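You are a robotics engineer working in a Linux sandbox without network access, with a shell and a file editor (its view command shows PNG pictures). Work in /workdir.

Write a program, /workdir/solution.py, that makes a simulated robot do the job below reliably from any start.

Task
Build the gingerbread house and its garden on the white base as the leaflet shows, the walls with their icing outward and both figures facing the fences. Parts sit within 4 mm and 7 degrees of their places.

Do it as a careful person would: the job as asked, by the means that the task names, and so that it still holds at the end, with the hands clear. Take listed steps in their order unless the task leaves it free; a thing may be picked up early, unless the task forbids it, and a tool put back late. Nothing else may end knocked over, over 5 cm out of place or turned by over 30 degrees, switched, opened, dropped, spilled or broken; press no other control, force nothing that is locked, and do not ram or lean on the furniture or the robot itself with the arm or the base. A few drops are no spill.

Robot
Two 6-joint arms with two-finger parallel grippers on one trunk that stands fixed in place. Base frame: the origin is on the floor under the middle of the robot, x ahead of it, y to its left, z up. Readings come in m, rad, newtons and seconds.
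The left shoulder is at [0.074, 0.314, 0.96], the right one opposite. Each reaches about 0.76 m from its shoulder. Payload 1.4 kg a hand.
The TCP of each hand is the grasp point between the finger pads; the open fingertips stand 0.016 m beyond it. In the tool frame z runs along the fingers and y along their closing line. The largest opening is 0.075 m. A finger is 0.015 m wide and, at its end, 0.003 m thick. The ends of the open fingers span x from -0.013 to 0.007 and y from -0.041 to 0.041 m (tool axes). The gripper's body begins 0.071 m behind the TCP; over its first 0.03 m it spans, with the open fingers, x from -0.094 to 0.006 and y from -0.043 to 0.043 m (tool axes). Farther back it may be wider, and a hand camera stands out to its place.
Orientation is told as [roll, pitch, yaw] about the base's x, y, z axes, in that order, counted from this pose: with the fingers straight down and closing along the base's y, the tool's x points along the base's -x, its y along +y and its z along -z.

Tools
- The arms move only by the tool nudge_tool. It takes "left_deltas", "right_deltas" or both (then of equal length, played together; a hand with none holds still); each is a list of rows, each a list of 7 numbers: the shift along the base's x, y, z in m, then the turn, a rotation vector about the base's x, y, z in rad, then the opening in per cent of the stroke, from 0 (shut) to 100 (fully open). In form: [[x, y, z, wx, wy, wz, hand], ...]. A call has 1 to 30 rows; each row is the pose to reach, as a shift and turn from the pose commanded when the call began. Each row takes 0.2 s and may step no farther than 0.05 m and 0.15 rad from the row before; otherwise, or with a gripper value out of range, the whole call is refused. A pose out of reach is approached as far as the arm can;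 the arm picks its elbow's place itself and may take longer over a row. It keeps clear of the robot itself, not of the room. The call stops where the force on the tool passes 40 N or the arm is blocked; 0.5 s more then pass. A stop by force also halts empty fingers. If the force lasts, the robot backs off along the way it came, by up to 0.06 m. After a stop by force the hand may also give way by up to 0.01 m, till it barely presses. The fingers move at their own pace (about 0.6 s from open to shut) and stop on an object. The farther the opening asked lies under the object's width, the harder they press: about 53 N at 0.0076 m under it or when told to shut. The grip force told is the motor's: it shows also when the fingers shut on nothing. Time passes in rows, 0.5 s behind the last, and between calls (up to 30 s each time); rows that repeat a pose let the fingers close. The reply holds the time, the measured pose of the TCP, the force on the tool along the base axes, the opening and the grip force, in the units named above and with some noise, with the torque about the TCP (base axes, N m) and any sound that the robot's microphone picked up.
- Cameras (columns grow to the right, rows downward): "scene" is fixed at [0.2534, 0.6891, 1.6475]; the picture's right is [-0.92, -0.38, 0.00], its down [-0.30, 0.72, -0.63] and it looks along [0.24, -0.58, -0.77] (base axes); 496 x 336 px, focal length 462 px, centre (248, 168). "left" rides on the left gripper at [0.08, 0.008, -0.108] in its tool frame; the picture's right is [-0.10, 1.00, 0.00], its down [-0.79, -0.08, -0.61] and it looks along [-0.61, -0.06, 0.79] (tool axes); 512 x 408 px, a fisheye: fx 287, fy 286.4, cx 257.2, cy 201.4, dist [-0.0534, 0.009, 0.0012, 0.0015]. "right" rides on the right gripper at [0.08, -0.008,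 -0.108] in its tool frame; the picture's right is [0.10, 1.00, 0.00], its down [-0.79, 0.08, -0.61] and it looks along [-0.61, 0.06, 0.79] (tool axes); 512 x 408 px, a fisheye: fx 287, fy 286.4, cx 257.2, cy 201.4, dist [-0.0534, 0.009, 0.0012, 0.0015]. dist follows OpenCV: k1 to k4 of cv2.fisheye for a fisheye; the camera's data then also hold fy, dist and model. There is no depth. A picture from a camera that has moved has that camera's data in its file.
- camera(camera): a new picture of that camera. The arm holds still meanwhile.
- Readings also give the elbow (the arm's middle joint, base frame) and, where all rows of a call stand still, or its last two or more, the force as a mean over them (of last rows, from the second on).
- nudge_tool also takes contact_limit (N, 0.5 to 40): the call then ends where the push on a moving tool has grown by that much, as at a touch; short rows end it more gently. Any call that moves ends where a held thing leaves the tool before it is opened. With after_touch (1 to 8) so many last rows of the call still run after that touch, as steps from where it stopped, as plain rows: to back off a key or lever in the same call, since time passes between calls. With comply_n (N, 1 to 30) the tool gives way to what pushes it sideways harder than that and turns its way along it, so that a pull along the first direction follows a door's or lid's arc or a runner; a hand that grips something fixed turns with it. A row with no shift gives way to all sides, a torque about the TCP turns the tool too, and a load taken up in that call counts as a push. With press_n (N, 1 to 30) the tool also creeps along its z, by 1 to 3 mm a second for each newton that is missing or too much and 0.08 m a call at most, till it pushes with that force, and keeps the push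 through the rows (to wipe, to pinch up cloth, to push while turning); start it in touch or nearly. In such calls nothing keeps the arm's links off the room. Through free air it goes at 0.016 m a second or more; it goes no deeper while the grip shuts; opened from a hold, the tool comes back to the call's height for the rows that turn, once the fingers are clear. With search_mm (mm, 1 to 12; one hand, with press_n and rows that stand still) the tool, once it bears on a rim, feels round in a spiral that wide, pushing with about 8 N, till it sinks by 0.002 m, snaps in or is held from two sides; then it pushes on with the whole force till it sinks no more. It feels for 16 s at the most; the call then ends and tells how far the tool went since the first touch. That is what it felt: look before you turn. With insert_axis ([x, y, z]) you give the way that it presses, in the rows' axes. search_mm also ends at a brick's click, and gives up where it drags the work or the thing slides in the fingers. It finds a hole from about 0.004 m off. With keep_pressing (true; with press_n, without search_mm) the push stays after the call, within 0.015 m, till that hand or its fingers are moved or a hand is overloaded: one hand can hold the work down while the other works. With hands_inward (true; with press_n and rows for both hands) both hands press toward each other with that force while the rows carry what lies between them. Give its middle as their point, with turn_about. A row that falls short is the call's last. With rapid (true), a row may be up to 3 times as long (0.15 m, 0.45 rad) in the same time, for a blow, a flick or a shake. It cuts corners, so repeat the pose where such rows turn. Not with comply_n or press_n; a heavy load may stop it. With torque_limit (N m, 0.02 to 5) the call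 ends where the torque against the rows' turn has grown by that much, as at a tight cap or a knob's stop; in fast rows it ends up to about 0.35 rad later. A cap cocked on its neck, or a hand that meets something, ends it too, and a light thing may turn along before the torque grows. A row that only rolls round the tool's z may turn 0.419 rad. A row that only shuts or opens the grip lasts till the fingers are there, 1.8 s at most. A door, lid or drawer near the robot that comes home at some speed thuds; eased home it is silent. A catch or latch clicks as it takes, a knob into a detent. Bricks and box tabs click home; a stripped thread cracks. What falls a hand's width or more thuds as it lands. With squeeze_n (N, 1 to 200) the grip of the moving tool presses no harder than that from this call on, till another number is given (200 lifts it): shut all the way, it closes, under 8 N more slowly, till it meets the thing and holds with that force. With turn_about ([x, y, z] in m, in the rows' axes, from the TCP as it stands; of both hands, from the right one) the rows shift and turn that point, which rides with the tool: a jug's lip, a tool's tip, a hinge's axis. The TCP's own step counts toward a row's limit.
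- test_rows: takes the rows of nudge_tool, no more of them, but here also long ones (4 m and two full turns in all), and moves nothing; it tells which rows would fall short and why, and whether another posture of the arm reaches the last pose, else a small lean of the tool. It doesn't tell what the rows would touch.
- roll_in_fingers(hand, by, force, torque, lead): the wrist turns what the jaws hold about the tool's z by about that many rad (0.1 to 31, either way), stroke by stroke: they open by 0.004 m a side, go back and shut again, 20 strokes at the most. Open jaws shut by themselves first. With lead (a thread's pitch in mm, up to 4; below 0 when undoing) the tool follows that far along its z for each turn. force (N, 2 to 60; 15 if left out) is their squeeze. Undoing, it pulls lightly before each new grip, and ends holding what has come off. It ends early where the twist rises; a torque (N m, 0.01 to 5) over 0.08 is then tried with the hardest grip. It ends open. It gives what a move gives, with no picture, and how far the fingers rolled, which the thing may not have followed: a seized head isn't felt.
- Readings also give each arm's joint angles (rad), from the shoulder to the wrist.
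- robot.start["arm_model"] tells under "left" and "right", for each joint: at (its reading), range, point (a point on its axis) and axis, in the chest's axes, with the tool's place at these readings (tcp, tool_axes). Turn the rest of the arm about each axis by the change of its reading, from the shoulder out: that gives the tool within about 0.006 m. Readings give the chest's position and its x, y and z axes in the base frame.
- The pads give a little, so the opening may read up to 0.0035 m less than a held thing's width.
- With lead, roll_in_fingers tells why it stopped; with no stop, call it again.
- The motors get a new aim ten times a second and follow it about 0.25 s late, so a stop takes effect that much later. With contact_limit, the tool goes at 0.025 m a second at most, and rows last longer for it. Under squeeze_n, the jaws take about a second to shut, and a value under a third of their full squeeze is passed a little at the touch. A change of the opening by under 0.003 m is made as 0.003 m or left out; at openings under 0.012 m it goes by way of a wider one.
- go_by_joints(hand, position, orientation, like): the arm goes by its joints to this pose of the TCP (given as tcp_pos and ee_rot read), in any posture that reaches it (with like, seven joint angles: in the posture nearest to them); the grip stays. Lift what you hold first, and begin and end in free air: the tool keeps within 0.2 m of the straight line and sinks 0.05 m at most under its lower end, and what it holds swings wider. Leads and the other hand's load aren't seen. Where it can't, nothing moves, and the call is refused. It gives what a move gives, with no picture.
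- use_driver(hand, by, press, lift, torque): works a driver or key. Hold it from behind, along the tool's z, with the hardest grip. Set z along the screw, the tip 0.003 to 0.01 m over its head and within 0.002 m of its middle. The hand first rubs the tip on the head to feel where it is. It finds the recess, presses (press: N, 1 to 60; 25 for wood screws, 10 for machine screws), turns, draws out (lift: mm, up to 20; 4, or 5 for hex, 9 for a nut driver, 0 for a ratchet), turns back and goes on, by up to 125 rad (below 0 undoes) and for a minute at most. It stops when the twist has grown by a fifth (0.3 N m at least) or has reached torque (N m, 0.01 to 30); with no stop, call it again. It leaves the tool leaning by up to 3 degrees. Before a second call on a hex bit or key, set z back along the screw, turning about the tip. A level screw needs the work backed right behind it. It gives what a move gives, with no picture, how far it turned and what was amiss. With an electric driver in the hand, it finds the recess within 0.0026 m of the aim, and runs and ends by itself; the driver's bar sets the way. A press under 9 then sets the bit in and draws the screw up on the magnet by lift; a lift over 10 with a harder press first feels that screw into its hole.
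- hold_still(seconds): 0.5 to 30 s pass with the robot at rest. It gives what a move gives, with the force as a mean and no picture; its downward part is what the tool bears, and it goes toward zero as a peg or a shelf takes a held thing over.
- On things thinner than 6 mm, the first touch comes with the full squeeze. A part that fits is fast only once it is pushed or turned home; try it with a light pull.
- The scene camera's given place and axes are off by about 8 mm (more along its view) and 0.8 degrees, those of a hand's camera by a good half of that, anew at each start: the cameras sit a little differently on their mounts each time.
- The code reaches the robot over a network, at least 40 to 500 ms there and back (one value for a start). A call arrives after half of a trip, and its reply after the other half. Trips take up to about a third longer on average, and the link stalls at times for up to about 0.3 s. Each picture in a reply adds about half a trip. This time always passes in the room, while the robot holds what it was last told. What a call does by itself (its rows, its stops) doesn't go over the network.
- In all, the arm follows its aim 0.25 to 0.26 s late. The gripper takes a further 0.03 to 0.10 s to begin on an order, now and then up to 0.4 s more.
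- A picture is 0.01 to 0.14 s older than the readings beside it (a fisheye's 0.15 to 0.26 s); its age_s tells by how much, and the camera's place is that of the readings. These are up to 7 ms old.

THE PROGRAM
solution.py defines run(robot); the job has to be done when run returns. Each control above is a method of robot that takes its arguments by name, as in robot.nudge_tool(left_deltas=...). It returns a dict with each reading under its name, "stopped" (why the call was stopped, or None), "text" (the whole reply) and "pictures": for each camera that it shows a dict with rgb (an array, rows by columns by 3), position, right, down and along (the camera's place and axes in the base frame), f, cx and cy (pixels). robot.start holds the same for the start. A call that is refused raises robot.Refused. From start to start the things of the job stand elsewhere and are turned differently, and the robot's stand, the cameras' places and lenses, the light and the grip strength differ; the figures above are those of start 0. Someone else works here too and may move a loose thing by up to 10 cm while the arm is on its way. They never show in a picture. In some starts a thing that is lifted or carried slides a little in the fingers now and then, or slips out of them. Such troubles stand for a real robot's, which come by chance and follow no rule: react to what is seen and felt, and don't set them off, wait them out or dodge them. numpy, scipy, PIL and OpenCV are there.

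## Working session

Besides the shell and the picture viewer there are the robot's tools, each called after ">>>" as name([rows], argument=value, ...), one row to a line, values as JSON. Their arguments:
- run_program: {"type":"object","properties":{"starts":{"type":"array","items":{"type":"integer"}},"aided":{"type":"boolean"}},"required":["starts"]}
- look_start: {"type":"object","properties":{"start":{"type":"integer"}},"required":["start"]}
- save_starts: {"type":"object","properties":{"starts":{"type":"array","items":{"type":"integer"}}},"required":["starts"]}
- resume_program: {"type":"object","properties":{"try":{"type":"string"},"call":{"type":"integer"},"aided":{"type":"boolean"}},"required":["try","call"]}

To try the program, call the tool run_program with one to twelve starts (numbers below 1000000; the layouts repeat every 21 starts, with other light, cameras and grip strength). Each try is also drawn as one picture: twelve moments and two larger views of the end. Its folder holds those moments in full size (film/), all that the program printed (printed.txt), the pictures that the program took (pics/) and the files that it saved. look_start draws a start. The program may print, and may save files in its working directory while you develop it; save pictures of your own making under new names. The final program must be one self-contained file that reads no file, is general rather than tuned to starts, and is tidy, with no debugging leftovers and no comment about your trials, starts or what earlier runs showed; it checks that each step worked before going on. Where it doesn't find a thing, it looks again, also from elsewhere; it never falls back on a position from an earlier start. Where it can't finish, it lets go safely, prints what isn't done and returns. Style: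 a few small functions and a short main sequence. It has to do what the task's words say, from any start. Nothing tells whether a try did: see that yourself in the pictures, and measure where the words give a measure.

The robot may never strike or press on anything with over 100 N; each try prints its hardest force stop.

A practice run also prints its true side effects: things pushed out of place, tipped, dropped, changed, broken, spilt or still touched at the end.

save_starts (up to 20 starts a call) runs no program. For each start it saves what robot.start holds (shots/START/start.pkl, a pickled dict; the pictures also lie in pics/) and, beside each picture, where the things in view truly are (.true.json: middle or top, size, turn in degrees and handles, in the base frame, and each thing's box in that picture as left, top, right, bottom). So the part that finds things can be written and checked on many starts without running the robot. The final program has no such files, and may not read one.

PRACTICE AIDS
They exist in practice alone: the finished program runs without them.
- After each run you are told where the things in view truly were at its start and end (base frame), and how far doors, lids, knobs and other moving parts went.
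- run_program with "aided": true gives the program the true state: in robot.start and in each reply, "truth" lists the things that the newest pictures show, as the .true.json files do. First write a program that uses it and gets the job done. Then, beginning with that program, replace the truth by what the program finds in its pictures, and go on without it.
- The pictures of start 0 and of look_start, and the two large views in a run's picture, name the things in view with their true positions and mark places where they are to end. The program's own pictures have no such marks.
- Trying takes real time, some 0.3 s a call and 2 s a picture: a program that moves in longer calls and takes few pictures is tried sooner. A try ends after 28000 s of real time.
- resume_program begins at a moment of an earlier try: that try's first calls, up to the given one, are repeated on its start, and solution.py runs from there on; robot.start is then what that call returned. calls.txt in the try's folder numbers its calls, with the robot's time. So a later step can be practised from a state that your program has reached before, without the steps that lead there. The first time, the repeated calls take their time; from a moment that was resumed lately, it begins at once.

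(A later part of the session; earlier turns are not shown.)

```bash
cd /workdir; wc -l src/*.py dev/*.py; cat src/p0_head.py src/p1_kin.py
```

```text
    76 src/p0_head.py
    42 src/p1_kin.py
   144 src/p2_model.py
   292 src/p3_vision.py
   166 src/p4_arm.py
    78 src/p5_room.py
   154 src/p6a_scene.py
    63 src/p6b_find.py
   103 src/p7_plan.py
   103 src/p8_skills.py
    38 dev/base.py
    49 dev/ctl0.py
    50 dev/ctl1.py
     6 dev/ed.py
    24 dev/edgeres.py
    13 dev/face.py
    65 dev/harness.py
    39 dev/kin.py
    30 dev/lib0.py
    27 dev/m1.py
    13 dev/m2.py
    22 dev/m3.py
    26 dev/m4.py
    15 dev/m5.py
    16 dev/mont.py
    22 dev/off.py
    19 dev/refit.py
    17 dev/show.py
    37 dev/tex.py
    90 dev/vis0.py
  1839 total
"""Builds the gingerbread house and its garden as the leaflet shows."""
import collections
import itertools
import re

import cv2
import numpy as np
from scipy.ndimage import gaussian_filter1d
from scipy.spatial.transform import Rotation

MM = 0.001
DEG = np.pi / 180
X, Y, Z = np.eye(3)


class Trouble(Exception):
    """A step did not work out."""


class Dropped(Trouble):
    """A part has left the fingers."""


# ---------------------------------------------------------------- poses

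def pose(place=(0, 0, 0), turn=(0, 0, 0)):
    """4 x 4 pose(s) from place(s) and rotation vector(s)."""
    place, turn = np.broadcast_arrays(np.asarray(place, float), np.asarray(turn, float))
    out = np.zeros(place.shape[:-1] + (4, 4))
    out[..., :3, :3] = Rotation.from_rotvec(turn.reshape(-1, 3).copy()).as_matrix().reshape(out.shape[:-2] + (3, 3))
    out[..., :3, 3] = place
    out[..., 3, 3] = 1
    return out


def spin(axis, angle):
    return pose(turn=np.multiply.outer(angle, axis))


def inv(t):
    out = np.zeros_like(t)
    out[..., :3, :3] = np.swapaxes(t[..., :3, :3], -1, -2)
    out[..., :3, 3] = -np.einsum('...ji,...j->...i', t[..., :3, :3], t[..., :3, 3])
    out[..., 3, 3] = 1
    return out


def apply(t, points):
    return np.asarray(points) @ np.swapaxes(t[..., :3, :3], -1, -2) + t[..., None, :3, 3]


def at(t, point):
    return t[..., :3, :3] @ np.asarray(point, float) + t[..., :3, 3]


def rotvec(t):
    return Rotation.from_matrix(t[..., :3, :3]).as_rotvec()


def unit(v):
    return v / (np.linalg.norm(v, axis=-1, keepdims=True) + 1e-12)


def blend(a, b, share):
    """Poses on the straight way from pose a to pose b."""
    share = np.asarray(share, float)[..., None]
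    out = pose(turn=share * rotvec(b @ inv(a))) @ a
    out[..., :3, 3] = a[:3, 3] + share * (b[:3, 3] - a[:3, 3])
    return out


def gap(a, b):
    """Distance and angle between two poses."""
    d = inv(a) @ b
    return np.linalg.norm(d[:3, 3]), np.linalg.norm(rotvec(d))


# ---------------------------------------------------------------- the arms' kinematics

UPPER_ARM, FOREARM, WRIST, ELBOW_ZERO = 0.264, 0.25224, 0.074, 0.24017
FLANGE = pose((0.044, 0, 0.1663))
FINGERS_DOWN = spin(Y, np.pi)
JOINT_MIN = np.array([-2.58, -1.53, 0.45, -1.535, 0.15, -2.059])
JOINT_MAX = np.array([3.01, 2.05, 3.05, 1.535, 2.99, 2.059])


def shoulder(side):
    return np.array([0.06, 0.3 * side, 0.96])


def links(q, side):
    """Shoulder, elbow, first wrist joint and wrist centre; side is 1 for the left arm, -1 for the right."""
    out = np.stack([np.cos(q[..., 0]), -side * np.sin(q[..., 0]), 0 * q[..., 0]], -1)
    points = [shoulder(side) + 0.02 * out]
    for length, lean in ((UPPER_ARM, q[..., 1]), (FOREARM, q[..., 1] + q[..., 2] - ELBOW_ZERO), (WRIST, q[..., 1:4].sum(-1))):
        points.append(points[-1] + length * (np.sin(lean)[..., None] * out + np.cos(lean)[..., None] * Z))
    return points


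def forward(q, side):
    return (pose(links(q, side)[-1], -side * q[..., :1] * Z) @ spin(Y, q[..., 1:4].sum(-1) - np.pi)
            @ spin(X, side * (q[..., 4] - np.pi / 2)) @ spin(Z, side * q[..., 5]) @ FINGERS_DOWN @ FLANGE)


def inverse(t, side):
    """Joint angles for tool pose(s), and the reach to spare in m (negative when out of reach)."""
    wrist = t @ inv(FLANGE) @ FINGERS_DOWN
    v = wrist[..., :3, 3] - shoulder(side)
    heading = np.arctan2(v[..., 1], v[..., 0])
    m = spin(Z, -heading) @ wrist
    lean = np.arctan2(m[..., 0, 2], m[..., 2, 2]) + np.pi
    r = np.hypot(v[..., 0], v[..., 1]) - 0.02 - WRIST * np.sin(lean)
    h = v[..., 2] - WRIST * np.cos(lean)
    bend = np.arccos(np.clip((r * r + h * h - UPPER_ARM ** 2 - FOREARM ** 2) / (2 * UPPER_ARM * FOREARM), -1, 1))
    lift = np.arctan2(r, h) - np.arctan2(FOREARM * np.sin(bend), UPPER_ARM + FOREARM * np.cos(bend))
    q = np.stack([-side * heading, lift, bend + ELBOW_ZERO, lean - lift - bend - ELBOW_ZERO,
                  np.pi / 2 - side * np.arcsin(np.clip(m[..., 1, 2], -1, 1)), side * np.arctan2(m[..., 1, 0], m[..., 1, 1])], -1)
    return q, UPPER_ARM + FOREARM - np.hypot(r, h)
```

```bash
cd /workdir; cat src/p2_model.py
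```

```text
# ---------------------------------------------------------------- shapes (drawn in mm; colours relative to the base's white)

WHITE, HOLE, BLUE, WOOD = (1, 1, 1), (.27, .27, .27), (.45, .48, .52), (.58, .44, .29)
DOUGH, GREEN, PINK, COCOA = (.73, .45, .25), (.32, .54, .27), (.82, .56, .58), (.27, .16, .13)
RED, YELLOW, GREY = (.7, .15, .14), (.8, .58, .12), (.3, .3, .31)
BASE_TOP, RACK_TOP, GROOVE, THICK = 22, 10, 14, 7


def box(x, y, dx, dy):
    return np.array([(-1, -1), (1, -1), (1, 1), (-1, 1)]) * (dx / 2, dy / 2) + (x, y)


def disc(x, y, radius, corners=12):
    angles = np.arange(corners) * 2 * np.pi / corners
    return np.c_[np.cos(angles), np.sin(angles)] * radius + (x, y)


def mirrored(half):
    """A whole outline from its right half, listed from the foot up."""
    return np.array(half + [(-a, b) for a, b in half[::-1] if a], float)


def level(outline, z):
    return np.c_[outline, np.full(len(outline), z)]


def upright(outline, x):
    return np.c_[np.full(len(outline), x), outline]


class Face:
    """A flat polygon, counter-clockwise from outside, possibly with holes."""

    def __init__(self, corners, colour, holes=()):
        self.colour = np.array(colour, np.float32)
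        self.normal = unit(np.cross(corners, np.roll(corners, -1, 0)).sum(0))
        self.loops = [np.vstack([np.linspace(a, b, int(np.linalg.norm(b - a) / 12) + 1, endpoint=False)
                                 for a, b in zip(loop, np.roll(loop, -1, 0))]) * MM for loop in (corners, *holes)]


def loft(low, high, colour, lid=None):
    sides = zip(low, np.roll(low, -1, 0), np.roll(high, -1, 0), high)
    return [Face(low[::-1], colour), Face(high, lid or colour)] + [Face(np.array(side), colour) for side in sides]


def block(outline, z0, z1, colour, lid=None):
    return loft(level(outline, z0), level(outline, z1), colour, lid)


def plate(outline, colour, icing=()):
    """A part that stands in the y-z plane, with its icing toward -x."""
    return (loft(upright(outline, -THICK / 2), upright(outline, THICK / 2), colour)
            + [Face(upright(patch, -THICK / 2 - 0.3 - 0.03 * i)[::-1], tint) for i, (patch, tint) in enumerate(icing)])


def stroke(a, b, width=2.0):
    side = unit(np.array([b[1] - a[1], a[0] - b[0]])) * width / 2
    return np.array([a + side, b + side, b - side, a - side])


def slotted(outline, top, slots, colour, bevel):
    """A slab with slots (x, y, length along x, length along y) whose rims are bevelled."""
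    inside = outline + 4 * np.sign(outline.mean(0) - outline)
    layers = [Face(level(edge, z), colour, [level(box(x, y, dx + wider, dy + wider), z) for x, y, dx, dy in slots])
              for edge, z, wider in ((outline, top, 2 * bevel), (inside, top - bevel, 0))]
    return block(outline, 0, top, colour)[2:] + layers + [Face(level(inside, top - bevel - 0.2), np.multiply(colour, HOLE))]


def outline_points(faces):
    return np.vstack([loop for face in faces for loop in face.loops])


def skin(faces, spacing=7 * MM):
    """Points spread over the faces of a thing."""
    points = [outline_points(faces)]
    for loop in (face.loops[0] for face in faces):
        points += [loop + (loop.mean(0) - loop) * share for share in (0.25, 0.5, 0.75)]
    points = np.vstack(points)
    return points[np.unique(np.round(points / spacing), axis=0, return_index=True)[1]]


class Body:
    """A rigid thing with a pose in the robot's base frame."""

    def __init__(self, name, faces, place):
        self.name, self.faces, self.pose, self.points = name, faces, place, outline_points(faces)
        self.seat = None

    @property
    def middle(self):
        return at(self.pose, (self.points.min(0) + self.points.max(0)) / 2)


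OUTLINES = {
    'gable': mirrored([(52, 0), (52, 40.5), (71.5, 65.3), (66, 69.6), (60.5, 62.6), (0, 110)]),
    'wall': box(0, 32, 91, 64),
    'figure': mirrored([(17, 0), (17, 14), (12, 39), (25, 39), (25, 50), (5, 50), (10, 56), (10, 63), (6, 68.5), (0, 70)]),
    'fence': mirrored([(33, 0), (33, 37.5)]),
    'forked tree': mirrored([(18, 0), (18, 17), (33, 17), (17, 48), (26, 48), (8.5, 80), (5.5, 80), (4, 78), (4, 44)]),
    'pointed tree': mirrored([(4, 44), (4, 0), (18, 0), (18, 17), (33, 17), (17, 48), (26, 48), (0, 94)]),
}
CHIMNEY = mirrored([(0, 11.7), (15, 0), (15, 36.5)])
DOOR = mirrored([(13, 17), (13, 45), (11.3, 51.5), (6.5, 56.3), (0, 58)])
GARLANDS = [(stroke((8 * s, z), (y * s, z - 5.5)), WHITE) for s in (1, -1) for y, z in ((27, 25), (21, 56))]
SHAPES = {
    'gable': plate(OUTLINES['gable'], DOUGH, [(stroke((2 * s, 103), (54 * s, 59)), WHITE) for s in (1, -1)]
                   + [(disc(0, 80, 10), WHITE), (disc(0, 80, 8), DOUGH), (disc(0, 80, 6.5), RED)]
                   + [(disc(32 * s, 39, 4.8), GREEN) for s in (1, -1)] + [(stroke(a, b), WHITE) for a, b in zip(DOOR, DOOR[1:])]),
    'wall': plate(OUTLINES['wall'], DOUGH, [(box(21 * s, 39.5, 24, 26), WHITE) for s in (1, -1)]
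                  + [(box(21 * s + y, 39.5 + z, 9, 10), YELLOW) for s in (1, -1) for y in (5.5, -5.5) for z in (6, -6)]),
    'figure': plate(OUTLINES['figure'], DOUGH, [(stroke((19 * s, 39.5), (19 * s, 48.5)), WHITE) for s in (1, -1)]
                    + [(stroke((0, 25.5), (13.5 * s, 18.5)), WHITE) for s in (1, -1)] + [(disc(0, z, 2.6), RED) for z in (33.5, 42)]),
    'fence': plate(OUTLINES['fence'], PINK),
    'forked tree': plate(OUTLINES['forked tree'], GREEN, GARLANDS),
    'pointed tree': plate(OUTLINES['pointed tree'], GREEN, GARLANDS),
    'stick': block(disc(0, 0, 6), 0, 70, (.9, .62, .62), WHITE),
    'roof': block(box(0, 0, 130, 76), 0, THICK, DOUGH) + block(disc(0, 0, 9.5), THICK, 19, RED)
            + loft(level(disc(0, 0, 9.5), 19), level(disc(0, 0, 6.5), 24), RED)
            + [Face(level(disc(x * s, 0, 6), THICK + 0.8), tint) for x, tint in ((28, YELLOW), (50.5, GREEN)) for s in (1, -1)],
    'chimney': loft(upright(CHIMNEY, -13), upright(CHIMNEY, 13), COCOA) + block(box(0, 0, 26, 30), 36.5, 40, WHITE),
}
BASE_SLOTS = [(84.5, 0, 8, 106), (-14.5, 0, 8, 106), (35, 44.5, 99, 8), (35, -44.5, 99, 8), (40, -114, 8, 38), (40, -114, 38, 8),
              (0, 112, 8, 36), (-45, -114, 8, 36), (-90, 52, 8, 68), (-90, -52, 8, 68), (-85, 120, 13.5, 13.5)]
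BASE = slotted(box(0, 0, 220, 300), BASE_TOP, BASE_SLOTS, WHITE, 1.2)
RACKED = [('gable', 75, 245), ('gable', 20, 245), ('wall', -35, 245), ('wall', -90, 245), ('figure', -150, 203), ('figure', -150, 287),
          ('fence', -180, 55), ('fence', -180, -55), ('forked tree', -180, -165), ('pointed tree', -180, -268), ('stick', -110, -285)]
RACK_SLOTS = [(x, y, 10, 3 + 2 * abs(OUTLINES[kind][OUTLINES[kind][:, 1] == 0, 0]).max()) for kind, x, y in RACKED[:-1]]
BOARD = (block(box(-40, 0, 360, 660), -12, 0, BLUE) + slotted(box(-39, 245, 272, 150), RACK_TOP, RACK_SLOTS[:6], WOOD, 0.1)
         + slotted(box(-180, -100, 40, 410), RACK_TOP, RACK_SLOTS[6:], WOOD, 0.1) + block(disc(-110, -285, 15), 0, 16, WOOD))


def finger(side):
    """A finger of the shut hand in the tool's frame, from its sections (z, far x, inner y, outer y)."""
    sections = [level(box((far + 6.5) / 2, side * (inner + outer) / 2, 6.5 - far, outer - inner), z)
                for z, far, inner, outer in ((-71, -93, 2.5, 24), (-57, -93, 2.5, 24), (-35, -50, 1.7, 17.5), (-10, -28, 0.8, 7), (15, -6, 0, 2))]
    return [face for a, b in zip(sections, sections[1:]) for face in loft(a, b, GREY)]


FINGERS = [finger(1), finger(-1)]
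PALM = block(box(-44, 0, 100, 86), -90, -63, GREY) + block(disc(-44, 0, 30), -200, -90, GREY) + block(box(-80, 0, 24, 44), -122, -90, GREY)
CUBE = block(box(0, 0, 70, 70), -35, 35, GREY)
CAMERA = block(box(35, 0, 100, 22), -122, -110, GREY) + block(box(88, 0, 32, 44), -130, -96, GREY)
```

```bash
cd /workdir; cat src/p3_vision.py
```

```text
# ---------------------------------------------------------------- pictures, and fitting shapes to them

FINE = 2
PIVOT = np.array([0.5, 0, 0.85])
TONE = np.array([[1 / 3, 1 / 3, 1 / 3], [.8, -.8, 0], [.4, .4, -.8]], np.float32)


class View:
    """A picture with its lens and its pose (x right, y down, z ahead)."""

    def __init__(self, picture):
        self.pose = pose(picture['position'], Rotation.from_matrix(np.c_[picture['right'], picture['down'], picture['along']]).as_rotvec())
        self.focal = np.array([picture['f'], picture.get('fy', picture['f'])])
        self.centre = np.array([picture['cx'], picture['cy']])
        self.dist = picture.get('dist')
        self.rgb = np.asarray(picture['rgb'], np.float32) / 180
        self.size = np.array(self.rgb.shape[1::-1])
        self.masks, self.grid = [], None

    def bent(self, angle):
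        return np.tan(np.minimum(angle, 1.5)) if self.dist is None else angle * np.polyval([*self.dist[::-1], 1], angle ** 2)

    def pixels(self, points):
        """Where points, given in the camera's own frame, show in the picture."""
        off = np.hypot(points[..., :1], points[..., 1:2]) + 1e-12
        return points[..., :2] / off * self.bent(np.arctan2(off, points[..., 2:])) * self.focal + self.centre

    def project(self, points):
        return self.pixels(apply(inv(self.pose), points))

    def sight(self, pixels):
        """Unit rays through pixels, in the camera's own frame."""
        flat = (np.asarray(pixels) - self.centre) / self.focal
        angles = np.linspace(0, 1.5, 3000)
        angle = np.interp(np.linalg.norm(flat, axis=-1, keepdims=True), self.bent(angles), angles)
        return np.concatenate([unit(flat) * np.sin(angle), np.cos(angle)], -1)

    def rays(self):
        if self.grid is None:
            self.grid = self.sight(np.dstack(np.meshgrid(*[(np.arange(n * FINE) + 0.5) / FINE - 0.5 for n in self.size]))).astype(np.float32)
        return self.grid


def render(view, bodies):
    """The colour, the distance and the number of the body (-1 for none) at each sub-pixel."""
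    rays = view.rays()
    depth, shown = np.full(rays.shape[:2], 3, np.float32), np.zeros(rays.shape[:2], np.int32)
    colours, owners = [(0, 0, 0.3)], [-1]
    for number, body in enumerate(bodies):
        local = inv(view.pose) @ body.pose
        points = apply(local, body.points)
        dots = np.clip((view.pixels(points) + 0.5) * FINE - 0.5, -9000, 9000)
        end = 0
        for face in body.faces:
            start, ends = end, end + np.cumsum([len(loop) for loop in face.loops])
            end = ends[-1]
            normal = (local[:3, :3] @ face.normal).astype(np.float32)
            offset = float(normal @ points[start])
            x0, y0 = np.maximum(dots[start:end].min(0), 0).astype(int)
            x1, y1 = np.minimum(dots[start:end].max(0) + 2, view.size * FINE).astype(int)
            if offset > -1e-5 or x1 <= x0 or y1 <= y0 or points[start:end, 2].max() < 0:
                continue
            mask = np.zeros((y1 - y0, x1 - x0), np.uint8)
            for a, b in zip([start, *ends], ends):
                cv2.fillPoly(mask, [np.round((dots[a:b] - (x0, y0)) * 16).astype(np.int32)], int(a == start), shift=4)
            distance = offset / np.minimum(rays[y0:y1, x0:x1] @ normal, -1e-6)
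            distance = np.minimum(distance, np.linalg.norm(points[start:end], axis=1).max())
            nearer = (mask > 0) & (distance < depth[y0:y1, x0:x1])
            np.copyto(depth[y0:y1, x0:x1], distance, where=nearer)
            np.copyto(shown[y0:y1, x0:x1], len(colours), where=nearer)
            colours.append(face.colour * (0.65 + 0.35 * body.pose[2, :3] @ face.normal))
            owners.append(number)
    return np.array(colours, np.float32)[shown], depth, np.array(owners, np.int16)[shown]


def showing(bodies, eye, target):
    """How many dots of the first body would show in a small picture taken from the eye toward the target."""
    along = unit(target - eye)
    right = unit(np.cross(along, X + 0.3 * Y))
    view = View(dict(position=eye, right=right, down=np.cross(along, right), along=along, f=70, cx=24, cy=24, rgb=np.zeros((48, 48, 3))))
    return (render(view, bodies)[2] == 0).sum()


def sample(image, pixels):
    pixels = pixels.astype(np.float32)
    return cv2.remap(image, pixels[..., 0], pixels[..., 1], cv2.INTER_LINEAR, borderMode=cv2.BORDER_REPLICATE)


def tones(rgb):
    """Colours as brightness and two hues, such that shade counts little."""
    total = rgb.sum(-1, keepdims=True) + 0.06
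    return np.concatenate([0.14 * np.log(total), rgb @ TONE[1:].T / total], -1)


def balanced(seen, drawn, usable):
    """The picture with the brightness and the colour cast of the drawing."""
    return seen / np.maximum(np.median(seen[usable] / drawn[usable], 0), 0.1) if usable.sum() > 300 else seen


class Edges:
    """Points on the edges that the bodies should show in a view, and how well the picture matches at each shift across them."""
    STEP, HALF, CELL = 0.5, 6, 4

    def __init__(self, view, bodies, masks, reach):
        colour, depth, owner = render(view, bodies + masks)
        drawn = cv2.GaussianBlur(cv2.resize(colour, tuple(view.size), interpolation=cv2.INTER_AREA) @ TONE.T, (0, 0), 0.8)
        hidden = cv2.dilate((owner[::FINE, ::FINE] >= len(bodies)).astype(np.uint8), np.ones((13, 13))) > 0
        seen = cv2.GaussianBlur(balanced(view.rgb, colour[::FINE, ::FINE], (owner[::FINE, ::FINE] >= 0) & ~hidden), (0, 0), 0.5)
        pixels, across = self.strongest(drawn, hidden)
        sides = np.clip(np.round((pixels[:, None] + across[:, None] * [[1.5], [-1.5]] + 0.5) * FINE - 0.5), 0, view.size * FINE - 1).astype(int)
        nearer, owners = depth[sides[..., 1], sides[..., 0]].argmin(1), owner[sides[..., 1], sides[..., 0]]
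        x, y = sides[np.arange(len(sides)), nearer].T
        keep = (owner[y, x] >= 0) & (owner[y, x] < len(bodies))
        pixels, across, x, y, outer = pixels[keep], (across * (2 * nearer - 1)[:, None])[keep], x[keep], y[keep], owners.min(1)[keep] < 0
        self.view, self.owner, self.pixels, self.across = view, owner[y, x], pixels, across
        self.points = apply(view.pose, view.rays()[y, x] * depth[y, x, None])
        moved = view.project(self.points + 1e-4 * np.eye(3)[:, None]) - view.project(self.points)
        self.slope = (moved * across).sum(-1).T / 1e-4
        if len(x):
            seen = self.profiles(seen, self.HALF + round(reach / self.STEP))
            self.score = self.match(self.profiles(drawn, self.HALF), seen @ TONE.T)
            self.score[outer] = self.match_outline(colour[y, x][outer], seen[outer])

    def strongest(self, drawn, hidden):
        """The strongest straight edge in each cell of the drawing, and the direction across it."""
        gx, gy = cv2.Sobel(drawn, -1, 1, 0), cv2.Sobel(drawn, -1, 0, 1)
        xx, xy, yy = (gx * gx).sum(-1), (gx * gy).sum(-1), (gy * gy).sum(-1)
        power = np.where((np.hypot(xx - yy, 2 * xy) > 0.85 * (xx + yy)) & ~hidden, xx + yy, 0)
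        power = cv2.copyMakeBorder(power[4:-4, 4:-4], 4, 4, 4, 4, cv2.BORDER_CONSTANT)
        ridge = np.where(power >= 0.7 * cv2.dilate(xx + yy, np.ones((3, 3))), power, 0)
        rows, columns = np.array(ridge.shape) // self.CELL
        cells = ridge[:rows * self.CELL, :columns * self.CELL].reshape(rows, self.CELL, columns, self.CELL).swapaxes(1, 2).reshape(rows, columns, -1)
        row, column = np.nonzero(cells.max(-1) > 0.12)
        down, right = np.divmod(cells.argmax(-1)[row, column], self.CELL)
        x, y = column * self.CELL + right, row * self.CELL + down
        angle = 0.5 * np.arctan2(2 * xy[y, x], (xx - yy)[y, x])
        return np.c_[x, y], np.c_[np.cos(angle), np.sin(angle)]

    def profiles(self, image, half):
        """Colours along lines across the edges, from their nearer side outward."""
        return sample(image, self.pixels[:, None] + self.across[:, None] * (np.arange(-half, half + 1) * self.STEP)[:, None])

    def slopes(self, profiles):
        return np.lib.stride_tricks.sliding_window_view(np.diff(profiles, axis=1), 2 * self.HALF, 1)

    def match(self, drawn, seen):
        wanted, found = self.slopes(drawn)[:, 0], self.slopes(seen)
        power = (wanted ** 2).sum((1, 2))[:, None]
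        return np.einsum('nck,ntck->nt', wanted, found) / np.sqrt(power * (np.einsum('ntck,ntck->nt', found, found) + 0.1 * power))

    def match_outline(self, colours, seen):
        """Before an unknown background any step will do that leads away from the body's hue."""
        step, found = unit(np.exp(-0.5 * ((np.arange(2 * self.HALF) - self.HALF + 0.5) / 2) ** 2)), self.slopes(seen @ TONE.T)
        sharp = np.linalg.norm(found @ step, axis=-1) / np.sqrt(np.einsum('ntck,ntck->nt', found, found) + 6e-4)
        off = np.linalg.norm((tones(seen) - tones(colours)[:, None])[..., 1:], axis=-1)
        inner, outer = off[:, 2:2 - 2 * self.HALF], off[:, 2 * self.HALF - 2:-2]
        return sharp * np.clip((outer - inner) / 0.06, 0, 1) * np.clip(1.8 - inner / 0.14, 0, 1)


def twist(motion):
    """The rigid motion (shift, turn) about the pivot."""
    return pose(PIVOT + motion[..., :3], motion[..., 3:]) @ pose(-PIVOT)


def motion_of(t):
    return np.concatenate([at(t, PIVOT) - PIVOT, rotvec(t)], -1)


def loose(things, frame, shifts, turns):
    """A freedom: the things may move together by about so many mm along and degrees about the frame's axes."""
    sizes = np.r_[np.broadcast_to(shifts, 3) * MM, np.broadcast_to(turns, 3) * DEG]
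    steps = np.diag(sizes)[sizes > 0] * 1e-3
    return dict.fromkeys(things, motion_of(frame @ pose(steps[:, :3], steps[:, 3:]) @ inv(frame)).T * 1e3)


def search(rates, score, now, spread):
    """Roughly the unknowns that bring most edges onto a match, by sampling ever more narrowly."""
    luck, middle = np.random.default_rng(0), score.shape[1] // 2
    some = luck.permutation(len(score))[:500]
    rates, reward = rates[some] / Edges.STEP, np.maximum(score[some], 0) ** 3
    mean, cover = now, np.eye(len(now)) * spread ** 2
    for blur in middle * np.geomspace(0.12, 1.2 / middle, 12):
        soft = np.pad(gaussian_filter1d(reward, blur, 1), ((0, 0), (1, 1)), constant_values=reward.mean())
        trials = np.vstack([mean, luck.multivariate_normal(mean, cover, 600, method='cholesky')])
        shifts = np.clip((trials - now) @ rates.T + middle + 1.5, 0, soft.shape[1] - 1).astype(int)
        merit = soft[np.arange(len(some)), shifts].sum(1) - 0.1 * (trials ** 2).sum(1)
        best = trials[np.argsort(-merit)[:40]]
        cover = 0.25 * cover + 0.75 * (best - mean).T @ (best - mean) / len(best)
        mean = best[:15].mean(0)
    return mean


def settle(rates, score, now, guess):
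    """Least squares on the nearest matches; gives the unknowns, their covariance and which edges agree."""
    shifts, rows = (np.arange(score.shape[1]) - score.shape[1] // 2) * Edges.STEP, np.arange(len(score))
    for width in (3, 2, 1.5, 1, 1, 0.8):
        expected = rates @ (guess - now)
        k = np.clip((score - 0.15 * ((shifts - expected[:, None]) / width) ** 2).argmax(1), 1, len(shifts) - 2)
        for _ in range(2):
            k = np.clip(k + np.argmax([score[rows, k + d] for d in (-1, 0, 1)], 0) - 1, 1, len(shifts) - 2)
        before, peak, after = (score[rows, k + d] for d in (-1, 0, 1))
        found = shifts[k] + Edges.STEP * np.clip((after - before) / np.maximum(4 * peak - 2 * before - 2 * after, 1e-6), -1, 1)
        weight = np.clip((peak - 0.4) / 0.4, 0, 1) / (1 + ((found - expected) / width) ** 2) ** 2 / 1.5 ** 2
        cover = np.linalg.inv(np.eye(len(now)) + rates.T * weight @ rates)
        guess = cover @ (rates.T * weight @ (found + rates @ now))
    return guess, cover, (peak > 0.55) & (abs(found - rates @ (guess - now)) < 1.3)


def fit(views, bodies, masks, freedoms, reaches=(14, 4)):
    """Moves views and bodies till the drawing matches the pictures; masks only hide things.

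    A freedom maps things to their motions, one column for each unknown of unit spread.
    Gives each freedom's unknowns with their covariance, and for each body how many edge points agree, of how many.
    """
    ends = np.cumsum([0] + [next(iter(freedom.values())).shape[1] for freedom in freedoms])
    basis = collections.defaultdict(lambda: np.zeros((6, ends[-1])))
    for freedom, a, b in zip(freedoms, ends, ends[1:]):
        for thing, motions in freedom.items():
            basis[thing][:, a:b] = motions
    now = np.zeros(ends[-1])
    for reach in reaches:
        edges = [e for e in (Edges(view, bodies, masks + view.masks, reach) for view in views) if len(e.owner)]
        if not edges:
            raise Trouble('nothing of the kit is in view')
        rates = np.vstack([np.einsum('ni,nik->nk', np.c_[e.slope, np.cross(e.points - PIVOT, e.slope)],
                                     np.array([basis[body] for body in bodies])[e.owner] - basis[e.view]) for e in edges])
        score, owner = np.vstack([e.score for e in edges]), np.concatenate([e.owner for e in edges])
        guess = search(rates, score, now, reach / reaches[0]) if reach > 5 else now
        guess, cover, agree = settle(rates, score, now, guess)
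        for thing, motions in basis.items():
            thing.pose = twist(motions @ (guess - now)) @ thing.pose
        now = guess
    return ([(now[a:b], cover[a:b, a:b]) for a, b in zip(ends, ends[1:])],
            {body: np.array([agree[owner == i].sum(), (owner == i).sum()]) for i, body in enumerate(bodies)})


# ---------------------------------------------------------------- finding things by their colours

def overhead(view, middle, cells, cell):
    """A blank view straight down from the same place, which shows a square of 2 x cells pixels round the middle."""
    offset = (view.pose[:3, 3] - middle) / cell
    return View(dict(position=view.pose[:3, 3], right=X, down=-Y, along=-Z, f=offset[2], cx=cells + offset[0], cy=cells - offset[1],
                     rgb=np.zeros((2 * cells + 1, 2 * cells + 1, 3))))


class Chart:
    """A view redrawn from above, and how badly the known things explain each of its pixels."""

    def __init__(self, view, known, middle, cells, cell):
        self.view, flat = view, overhead(view, middle, cells, cell)
        pixels = view.project(apply(flat.pose, flat.sight(np.dstack(np.meshgrid(*map(np.arange, flat.size))))))
        hidden = cv2.dilate((render(view, view.masks)[2][::FINE, ::FINE] >= 0).astype(np.float32), np.ones((13, 13)))
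        hidden[np.linalg.norm(np.dstack(np.meshgrid(*map(np.arange, view.size))) - view.centre, axis=-1) > 290] = 1
        hidden[[0, -1]] = hidden[:, [0, -1]] = 1
        self.clear, seen = sample(hidden, pixels) < 0.1, sample(view.rgb, pixels)
        drawn, _, owner = (layer[::FINE, ::FINE] for layer in render(flat, known))
        self.tones = tones(balanced(cv2.GaussianBlur(seen, (0, 0), 2 * MM / cell), drawn, self.clear & (owner >= 0)))
        self.unexplained = self.misfit(np.where(owner[..., None] < 0, WOOD, cv2.GaussianBlur(drawn, (0, 0), 2 * MM / cell)))

    def misfit(self, colour):
        return np.minimum(np.linalg.norm(self.tones - tones(colour), axis=-1) / 0.2, 1) * self.clear


def scan(charts, faces, rests, middle, cell, allowed=1):
    """For each way to rest, the place in the charts that a thing explains best, with the area gained in m^2.

    What it would explain just round itself counts against a place, as that tells of something larger.
    """
    cells, found = int(np.linalg.norm(outline_points(faces), axis=1).max() * 1.3 / cell) + 3, []
    palette = np.array([colour * shade for colour in np.unique([face.colour for face in faces], axis=0) for shade in (1, 0.65)])
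    gains = [[(chart.unexplained - chart.misfit(colour)).astype(np.float32) for colour in palette] for chart in charts]
    flats = [overhead(chart.view, middle, cells, cell) for chart in charts]
    for rest in rests:
        total = 0
        for flat, gain in zip(flats, gains):
            drawn, _, owner = (layer[::FINE, ::FINE] for layer in render(flat, [Body('', faces, rest)]))
            kind = np.where(owner < 0, -1, np.linalg.norm(drawn[..., None, :] - palette, axis=-1).argmin(-1))
            ring = cv2.dilate((owner >= 0).astype(np.uint8), np.ones((2 * round(8 * MM / cell) + 1,) * 2)) & (owner < 0)
            layers = [(gain[k], kind == k) for k in np.unique(kind[kind >= 0])]
            layers.append((-np.maximum(max(layers, key=lambda layer: layer[1].sum())[0], 0), ring))
            total = total + sum(cv2.filter2D(layer, -1, shape.astype(np.float32), borderType=cv2.BORDER_CONSTANT) for layer, shape in layers)
        total = total * allowed
        row, column = np.array(np.unravel_index(total.argmax(), total.shape)) - len(total) // 2
        found.append((total.max() * cell ** 2, pose((column * cell, -row * cell, 0)) @ rest))
    return found


def leaders(scored, count=1):
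    """Of (score, ...) tuples, those that score highest."""
    return sorted(scored, key=lambda item: -item[0])[:count]
```

```bash
cd /workdir; cat src/p4_arm.py src/p5_room.py
```

```text
# ---------------------------------------------------------------- an arm: its calibration, its hand and its motion

STROKE = 75 * MM
FINGER_SKINS, HAND_SKIN = [skin(faces) for faces in FINGERS], skin(PALM + CAMERA, 11 * MM)


class Arm:
    """Poses are true ones in the base frame; joint angles are as the motors read them."""
    DOUBT = np.array([16, 16, 8, 15, 15, 25] + [10, 15, 20, 40, 20, 20] + [5, 5] + [4, 4, 5, 7, 7, 7]) * 1e-3
    FRICTION, DROOP = np.array([[5, 15, 10, 9, 9.5, 8], [0, -3.5, -6, 0, 0, 0]]) * 1e-3

    def __init__(self, robot, name):
        self.robot, self.name, self.side = robot, name, 1 if name == 'left' else -1
        self.errors, self.doubt, self.slop = np.zeros(len(self.DOUBT)), np.diag(self.DOUBT), pose()
        self.read(robot.start)
        self.sent, self.aim, self.grip = forward(self.q, self.side), self.q, self.opening
        self.mount = inv(self.sent) @ View(robot.start['pictures'][name]).pose
        self.friction, self.droop = self.FRICTION, self.DROOP
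        self.part, self.hold = None, None

    def read(self, reply):
        turn = Rotation.from_euler('xyz', reply[self.name + '_ee_rot']).as_rotvec()
        self.q = inverse(pose(reply[self.name + '_tcp_pos'], turn) @ FINGERS_DOWN, self.side)[0]
        self.opening, self.squeeze, self.reply = reply[self.name + '_opening'], reply[self.name + '_grip_force'], reply

    # The errors are: the arm's footing (6), joint offsets (6), sag of shoulder and wrist (2), the camera's seat (6).
    # The slop is what they left unexplained at the last look.

    @staticmethod
    def offsets(q, errors):
        sag = errors[..., 12:14] * np.sin(np.stack([q[..., 1], q[..., 1:4].sum(-1)], -1))
        return errors[..., 6:12] + sag @ np.eye(6)[[1, 3]]

    def tool_at(self, q, errors=None):
        errors = self.errors if errors is None else errors
        return self.slop @ twist(errors[..., :6]) @ forward(q + self.offsets(q, errors), self.side)

    def camera_at(self, q, errors=None):
        errors = self.errors if errors is None else errors
        return self.tool_at(q, errors) @ self.mount @ pose(errors[..., 14:17], errors[..., 17:])

    @property
    def tool(self):
        return self.tool_at(self.q)

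    def joints(self, tools):
        """Joint angles for tool pose(s), and the leeway in m (a radian of joint travel counts as 0.15 m)."""
        q, spare = inverse(inv(self.slop @ twist(self.errors[:6])) @ tools, self.side)
        q = q - self.offsets(q, self.errors)
        travel = np.minimum(np.delete(q - JOINT_MIN, 2, -1).min(-1), (JOINT_MAX - q).min(-1))
        return q, np.minimum(spare - 4 * MM, 0.15 * (travel - 0.03))

    def hand(self):
        return [Body('hand', PALM, self.tool)] + [Body('hand', faces, self.tool @ pose(Y * side * self.opening / 2))
                                                  for faces, side in zip(FINGERS, (1, -1))]

    def limb(self):
        """Cubes that stand for the forearm, the wrist and the camera."""
        return [Body('arm', CAMERA, self.tool)] + [Body('arm', CUBE, pose(centre)) for centre in self.spheres(self.q)]

    def load(self):
        return apply(self.hold, skin(self.part.faces)) if self.part else ()

    def view(self):
        view = View(self.robot.camera(camera=self.name)['pictures'][self.name])
        self.q, self.slop = inverse(view.pose @ inv(self.mount), self.side)[0], pose()
        view.pose, view.masks = self.camera_at(self.q), self.hand()
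        return view

    def freedom(self, view, riders):
        """How the doubt about the errors would move the view and what rides with the hand."""
        tried = self.errors + self.doubt.T * 1e-3
        moves = [motion_of(place(self.q, tried) @ inv(place(self.q))).T * 1e3 for place in (self.camera_at, self.tool_at)]
        return {view: moves[0], **dict.fromkeys(riders, moves[1])}

    def learn(self, view, unknowns, cover):
        self.errors = self.errors + self.doubt @ unknowns
        self.slop = view.pose @ inv(self.camera_at(self.q))
        self.doubt = np.linalg.cholesky(self.doubt @ cover @ self.doubt.T + np.diag(self.DOUBT * 0.004) ** 2)

    def spheres(self, q):
        """Centres of 4 cm spheres that cover the forearm and the wrist."""
        _, elbow, first, wrist = links(q + self.offsets(q, self.errors), self.side)
        motor = unit(np.cross(np.cross(Z, wrist - shoulder(self.side)), first - wrist))
        centres = [elbow + (first - elbow) * share for share in (0.2, 0.4, 0.6, 0.8, 1)] + [(first + wrist) / 2, wrist, wrist + 0.06 * motor]
        return apply(twist(self.errors[:6]), np.stack(centres, -2))

    def between(self, a, b, pace):
        distance, angle = gap(forward(a, self.side), forward(b, self.side))
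        count = int(max(distance / 0.04, angle / 0.13, abs(b - a).max() / 0.15) / pace) + 1
        return list(np.linspace(a, b, count + 1)[1:])

    def send(self, aims, opening=None, **options):
        """Gives the motors these aims in turn. A light grip is at times told as lost, so the squeeze decides about that."""
        aims = np.clip(aims, JOINT_MIN - [0, 0, 0.15, 0, 0, 0], JOINT_MAX)
        aims = np.array([step for a, b in zip([self.aim, *aims], aims) for step in self.between(a, b, 1)])
        self.grip = self.grip if opening is None else np.clip(opening, 0, STROKE)
        tools = forward(aims[:30], self.side)
        rows = np.c_[tools[:, :3, 3] - self.sent[:3, 3], rotvec(tools @ inv(self.sent)), np.full(len(tools), min(100, 100 * self.grip / STROKE))]
        reply = self.robot.nudge_tool(**{self.name + '_deltas': rows.tolist()}, **options)
        self.read(reply)
        self.sent, self.aim, rest = tools[-1], aims[:30][-1], aims[30:]
        if reply['stopped'] or 'out of reach' in reply['text']:
            self.sent, self.aim = forward(self.q, self.side), self.q
        if reply['stopped']:
            row = re.search(r'row (\d+).*left the tool', reply['stopped'] or '')
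            if not row:
                raise Trouble(f'the {self.name} arm was stopped: {reply["stopped"]}')
            rest = aims[int(row[1]) - 1:]
        if self.part and self.squeeze < 1.2:
            raise Dropped(f'the {self.part.name} has left the fingers')
        if len(rest):
            self.send(rest, **options)

    def follow(self, path, pace=0.7, **options):
        """Goes through joint angles, aiming ahead of each joint by its friction; at rest that lead is taken back."""
        lead, aims = np.clip(self.aim - self.droop - self.q, -self.friction, self.friction), []
        for a, b, speed in zip([self.q, *path], path, np.broadcast_to(pace, len(path))):
            lead = np.where(abs(b - a) > 0.002, np.sign(b - a) * self.friction, lead)
            aims += [step + self.droop + lead for step in self.between(a, b, speed)]
        self.send(aims + [aims[-1], aims[-1], path[-1] + self.droop], **options)

    def glide(self, tools, pace, **options):
        """Goes through tool poses along straight lines."""
        path = []
        for a, b in zip([self.tool, *tools], tools):
            distance, angle = gap(a, b)
            path += list(self.joints(blend(a, b, np.linspace(0, 1, int(max(distance, 0.15 * angle) / (10 * MM)) + 2)[1:]))[0])
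        self.follow(path, pace, **options)

    def approach(self, start, end):
        """Comes slowly to the end pose with all joints under way, and learns their friction and droop from what they miss by."""
        first, last = self.joints(np.array([start, end]))[0]
        way = np.where(last - first > -0.004, 1, -1)
        first = last - way * np.maximum(abs(last - first), 0.02)
        self.follow([first, last + 0.4 * (first - last), last], (0.5, 0.15, 0.07))
        miss = np.clip(last - self.q, -0.008, 0.008)
        self.friction = np.clip(self.friction + 0.3 * miss * way, 0.4 * self.FRICTION, 1.8 * self.FRICTION)
        self.droop = np.clip(self.droop + 0.55 * miss, self.DROOP - 0.012, self.DROOP + 0.012)

    def jaws(self, opening):
        self.send([self.aim], opening)

    def pinch(self, width):
        """Closes lightly on a part and tells whether the jaws hold it.

        The jaws travel by whole millimetres and crush a thin part when they stop at the wrong fraction, so they first seek an opening that suits.
        """
        for asked in width - np.array([0.4, 0.4, 0.4, 1.4, 1.4, 2.4]) * MM:
            for seek in range(30):
                if self.opening > width + 5 * MM and abs((self.opening - asked) / MM % 1 - 0.45) < 0.11:
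                    break
                self.jaws(self.opening - 3.3 * MM if self.opening > width + 9.5 * MM else width + (18 + seek * 0.3 % 2) * MM)
            before, t0 = self.opening, self.reply['clock']
            self.jaws(asked)
            note('pinch %d: %.1f > %.1f mm %.1f N %.1f s' % (seek, before / MM, self.opening / MM, self.squeeze, self.reply['clock'] - t0))
            if self.squeeze > 2.9:
                return True
        self.jaws(width + 20 * MM)
        return False

    def let_go(self, opening):
        self.part = None
        self.send([self.q + self.droop], opening)


# ---------------------------------------------------------------- free room

SHELF = block(box(0, 0, 350, 900), 600, 885, GREY) + block(box(-50, 0, 300, 160), 885, 1500, GREY)
SURROUNDS = block(box(200, 0, 900, 900), -40, -12, WOOD) + loft(level(box(350, 50, 306, 500), -12), level(box(400, 50, 206, 500), 330), WHITE)
LOWER_HALF = unit(np.array([p for p in itertools.product((-1, 0, 1), (-1, 0, 1), (-1, 0)) if any(p)], float)) * 0.042


class Room:
    """How high the things stand, over a grid of the base frame; also spread sideways by some margins."""
    CELL, CORNER, SIZE = 2 * MM, np.array([-0.2, -0.8]), (650, 800)
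    MARGINS = np.array([0, 2, 4, 6, 10, 16, 24]) * MM

    def __init__(self, bodies, shunned=None):
        heights = np.zeros(self.SIZE, np.float32)
        if shunned is not None:
            np.maximum.at(heights, self.cells(shunned), shunned[:, 2] + 25 * MM)
            heights = self.spread(heights, 25 * MM)
        for body, face in ((body, face) for body in bodies for face in body.faces):
            normal = body.pose[:3, :3] @ face.normal
            if normal[2] > 0.05:
                loop = apply(body.pose, face.loops[0])
                mask = np.zeros(self.SIZE, np.uint8)
                cv2.fillPoly(mask, [np.round((loop[:, 1::-1] - self.CORNER[::-1]) / self.CELL * 16).astype(np.int32)], 1, shift=4)
                i, j = np.nonzero(mask)
                z = (normal @ loop[0] - (np.c_[i, j] * self.CELL + self.CORNER) @ normal[:2]) / normal[2]
                heights[i, j] = np.maximum(heights[i, j], np.minimum(z, loop[:, 2].max()))
        self.layers = np.stack([self.spread(heights, margin) for margin in self.MARGINS], -1)

    def spread(self, heights, margin):
        return cv2.dilate(heights, cv2.getStructuringElement(cv2.MORPH_ELLIPSE, (2 * round(margin / self.CELL) + 1,) * 2))

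    def cells(self, points):
        return tuple(np.moveaxis(np.clip((points[..., :2] - self.CORNER) / self.CELL + 0.5, 0, np.subtract(self.SIZE, 1)).astype(np.int32), -1, 0))

    def height(self, points):
        return self.layers[self.cells(points)][..., 0]

    def clearance(self, points):
        """The least distance from each set of points to the things, up to the largest margin; negative inside them."""
        above = (points[..., 2:].astype(np.float32) - self.layers[self.cells(points)]).min(-2)
        return np.where(above[..., 0] < 0, above[..., 0], np.minimum(above, self.MARGINS).max(-1))


def arm_points(arm, q, opening, load=()):
    """Points on the hand, the wrist and the load (given in the tool's frame) at joint angles q."""
    tool = arm.tool_at(q)
    apart = tool[..., None, :3, 1] * np.asarray(opening)[..., None, None] / 2
    wrist = (arm.spheres(q)[..., None, :] + LOWER_HALF).reshape(*q.shape[:-1], -1, 3)
    return np.concatenate([apply(tool, np.vstack([HAND_SKIN, np.reshape(load, (-1, 3))])), wrist,
                           apply(tool, FINGER_SKINS[0]) + apart, apply(tool, FINGER_SKINS[1]) - apart], -2)


def raised(arm, q, height):
    """Joint angles that hold the tool higher and a little nearer, turned about as before."""
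    tool = arm.tool_at(q)
    inward = unit((shoulder(arm.side) - tool[:3, 3]) * (1, 1, 0))
    return np.clip(arm.joints(pose(height * (Z + 0.3 * inward)) @ tool)[0], JOINT_MIN + 0.04, JOINT_MAX - 0.04) if height else q


def route(arm, room, goal, load=()):
    """The lowest way by the joints to the goal that keeps clear of the things; nearer to them only at its ends."""
    ends = room.clearance(arm_points(arm, np.array([arm.q, goal]), arm.opening, load))
    best, heights = (-np.inf, None), (0, 0.03, 0.07, 0.12)
    for first, last, middle in sorted(itertools.product(heights, heights, (0, 0.06, 0.14)), key=sum):
        a, b = raised(arm, arm.q, first), raised(arm, goal, last)
        path = [a, raised(arm, (a + b) / 2, middle), b, goal]
        steps = np.array([q for p, r in zip([arm.q, *path], path) for q in arm.between(p, r, 0.35)])
        gone = np.cumsum(np.linalg.norm(np.diff(arm.tool_at(np.vstack([arm.q, steps]))[:, :3, 3], axis=0), axis=1))
        wanted = np.minimum(15 * MM, np.minimum(ends[0] + 0.15 * gone, ends[1] + 0.15 * (gone[-1] - gone)) - 2.5 * MM)
        spare = (room.clearance(arm_points(arm, steps, arm.opening, load)) - wanted).min()
        if spare >= 0:
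            return path
        best = max(best, (spare, path), key=lambda item: item[0])
    if best[0] < -6 * MM:
        raise Trouble(f'the {arm.name} arm has no free way')
    return best[1]
```

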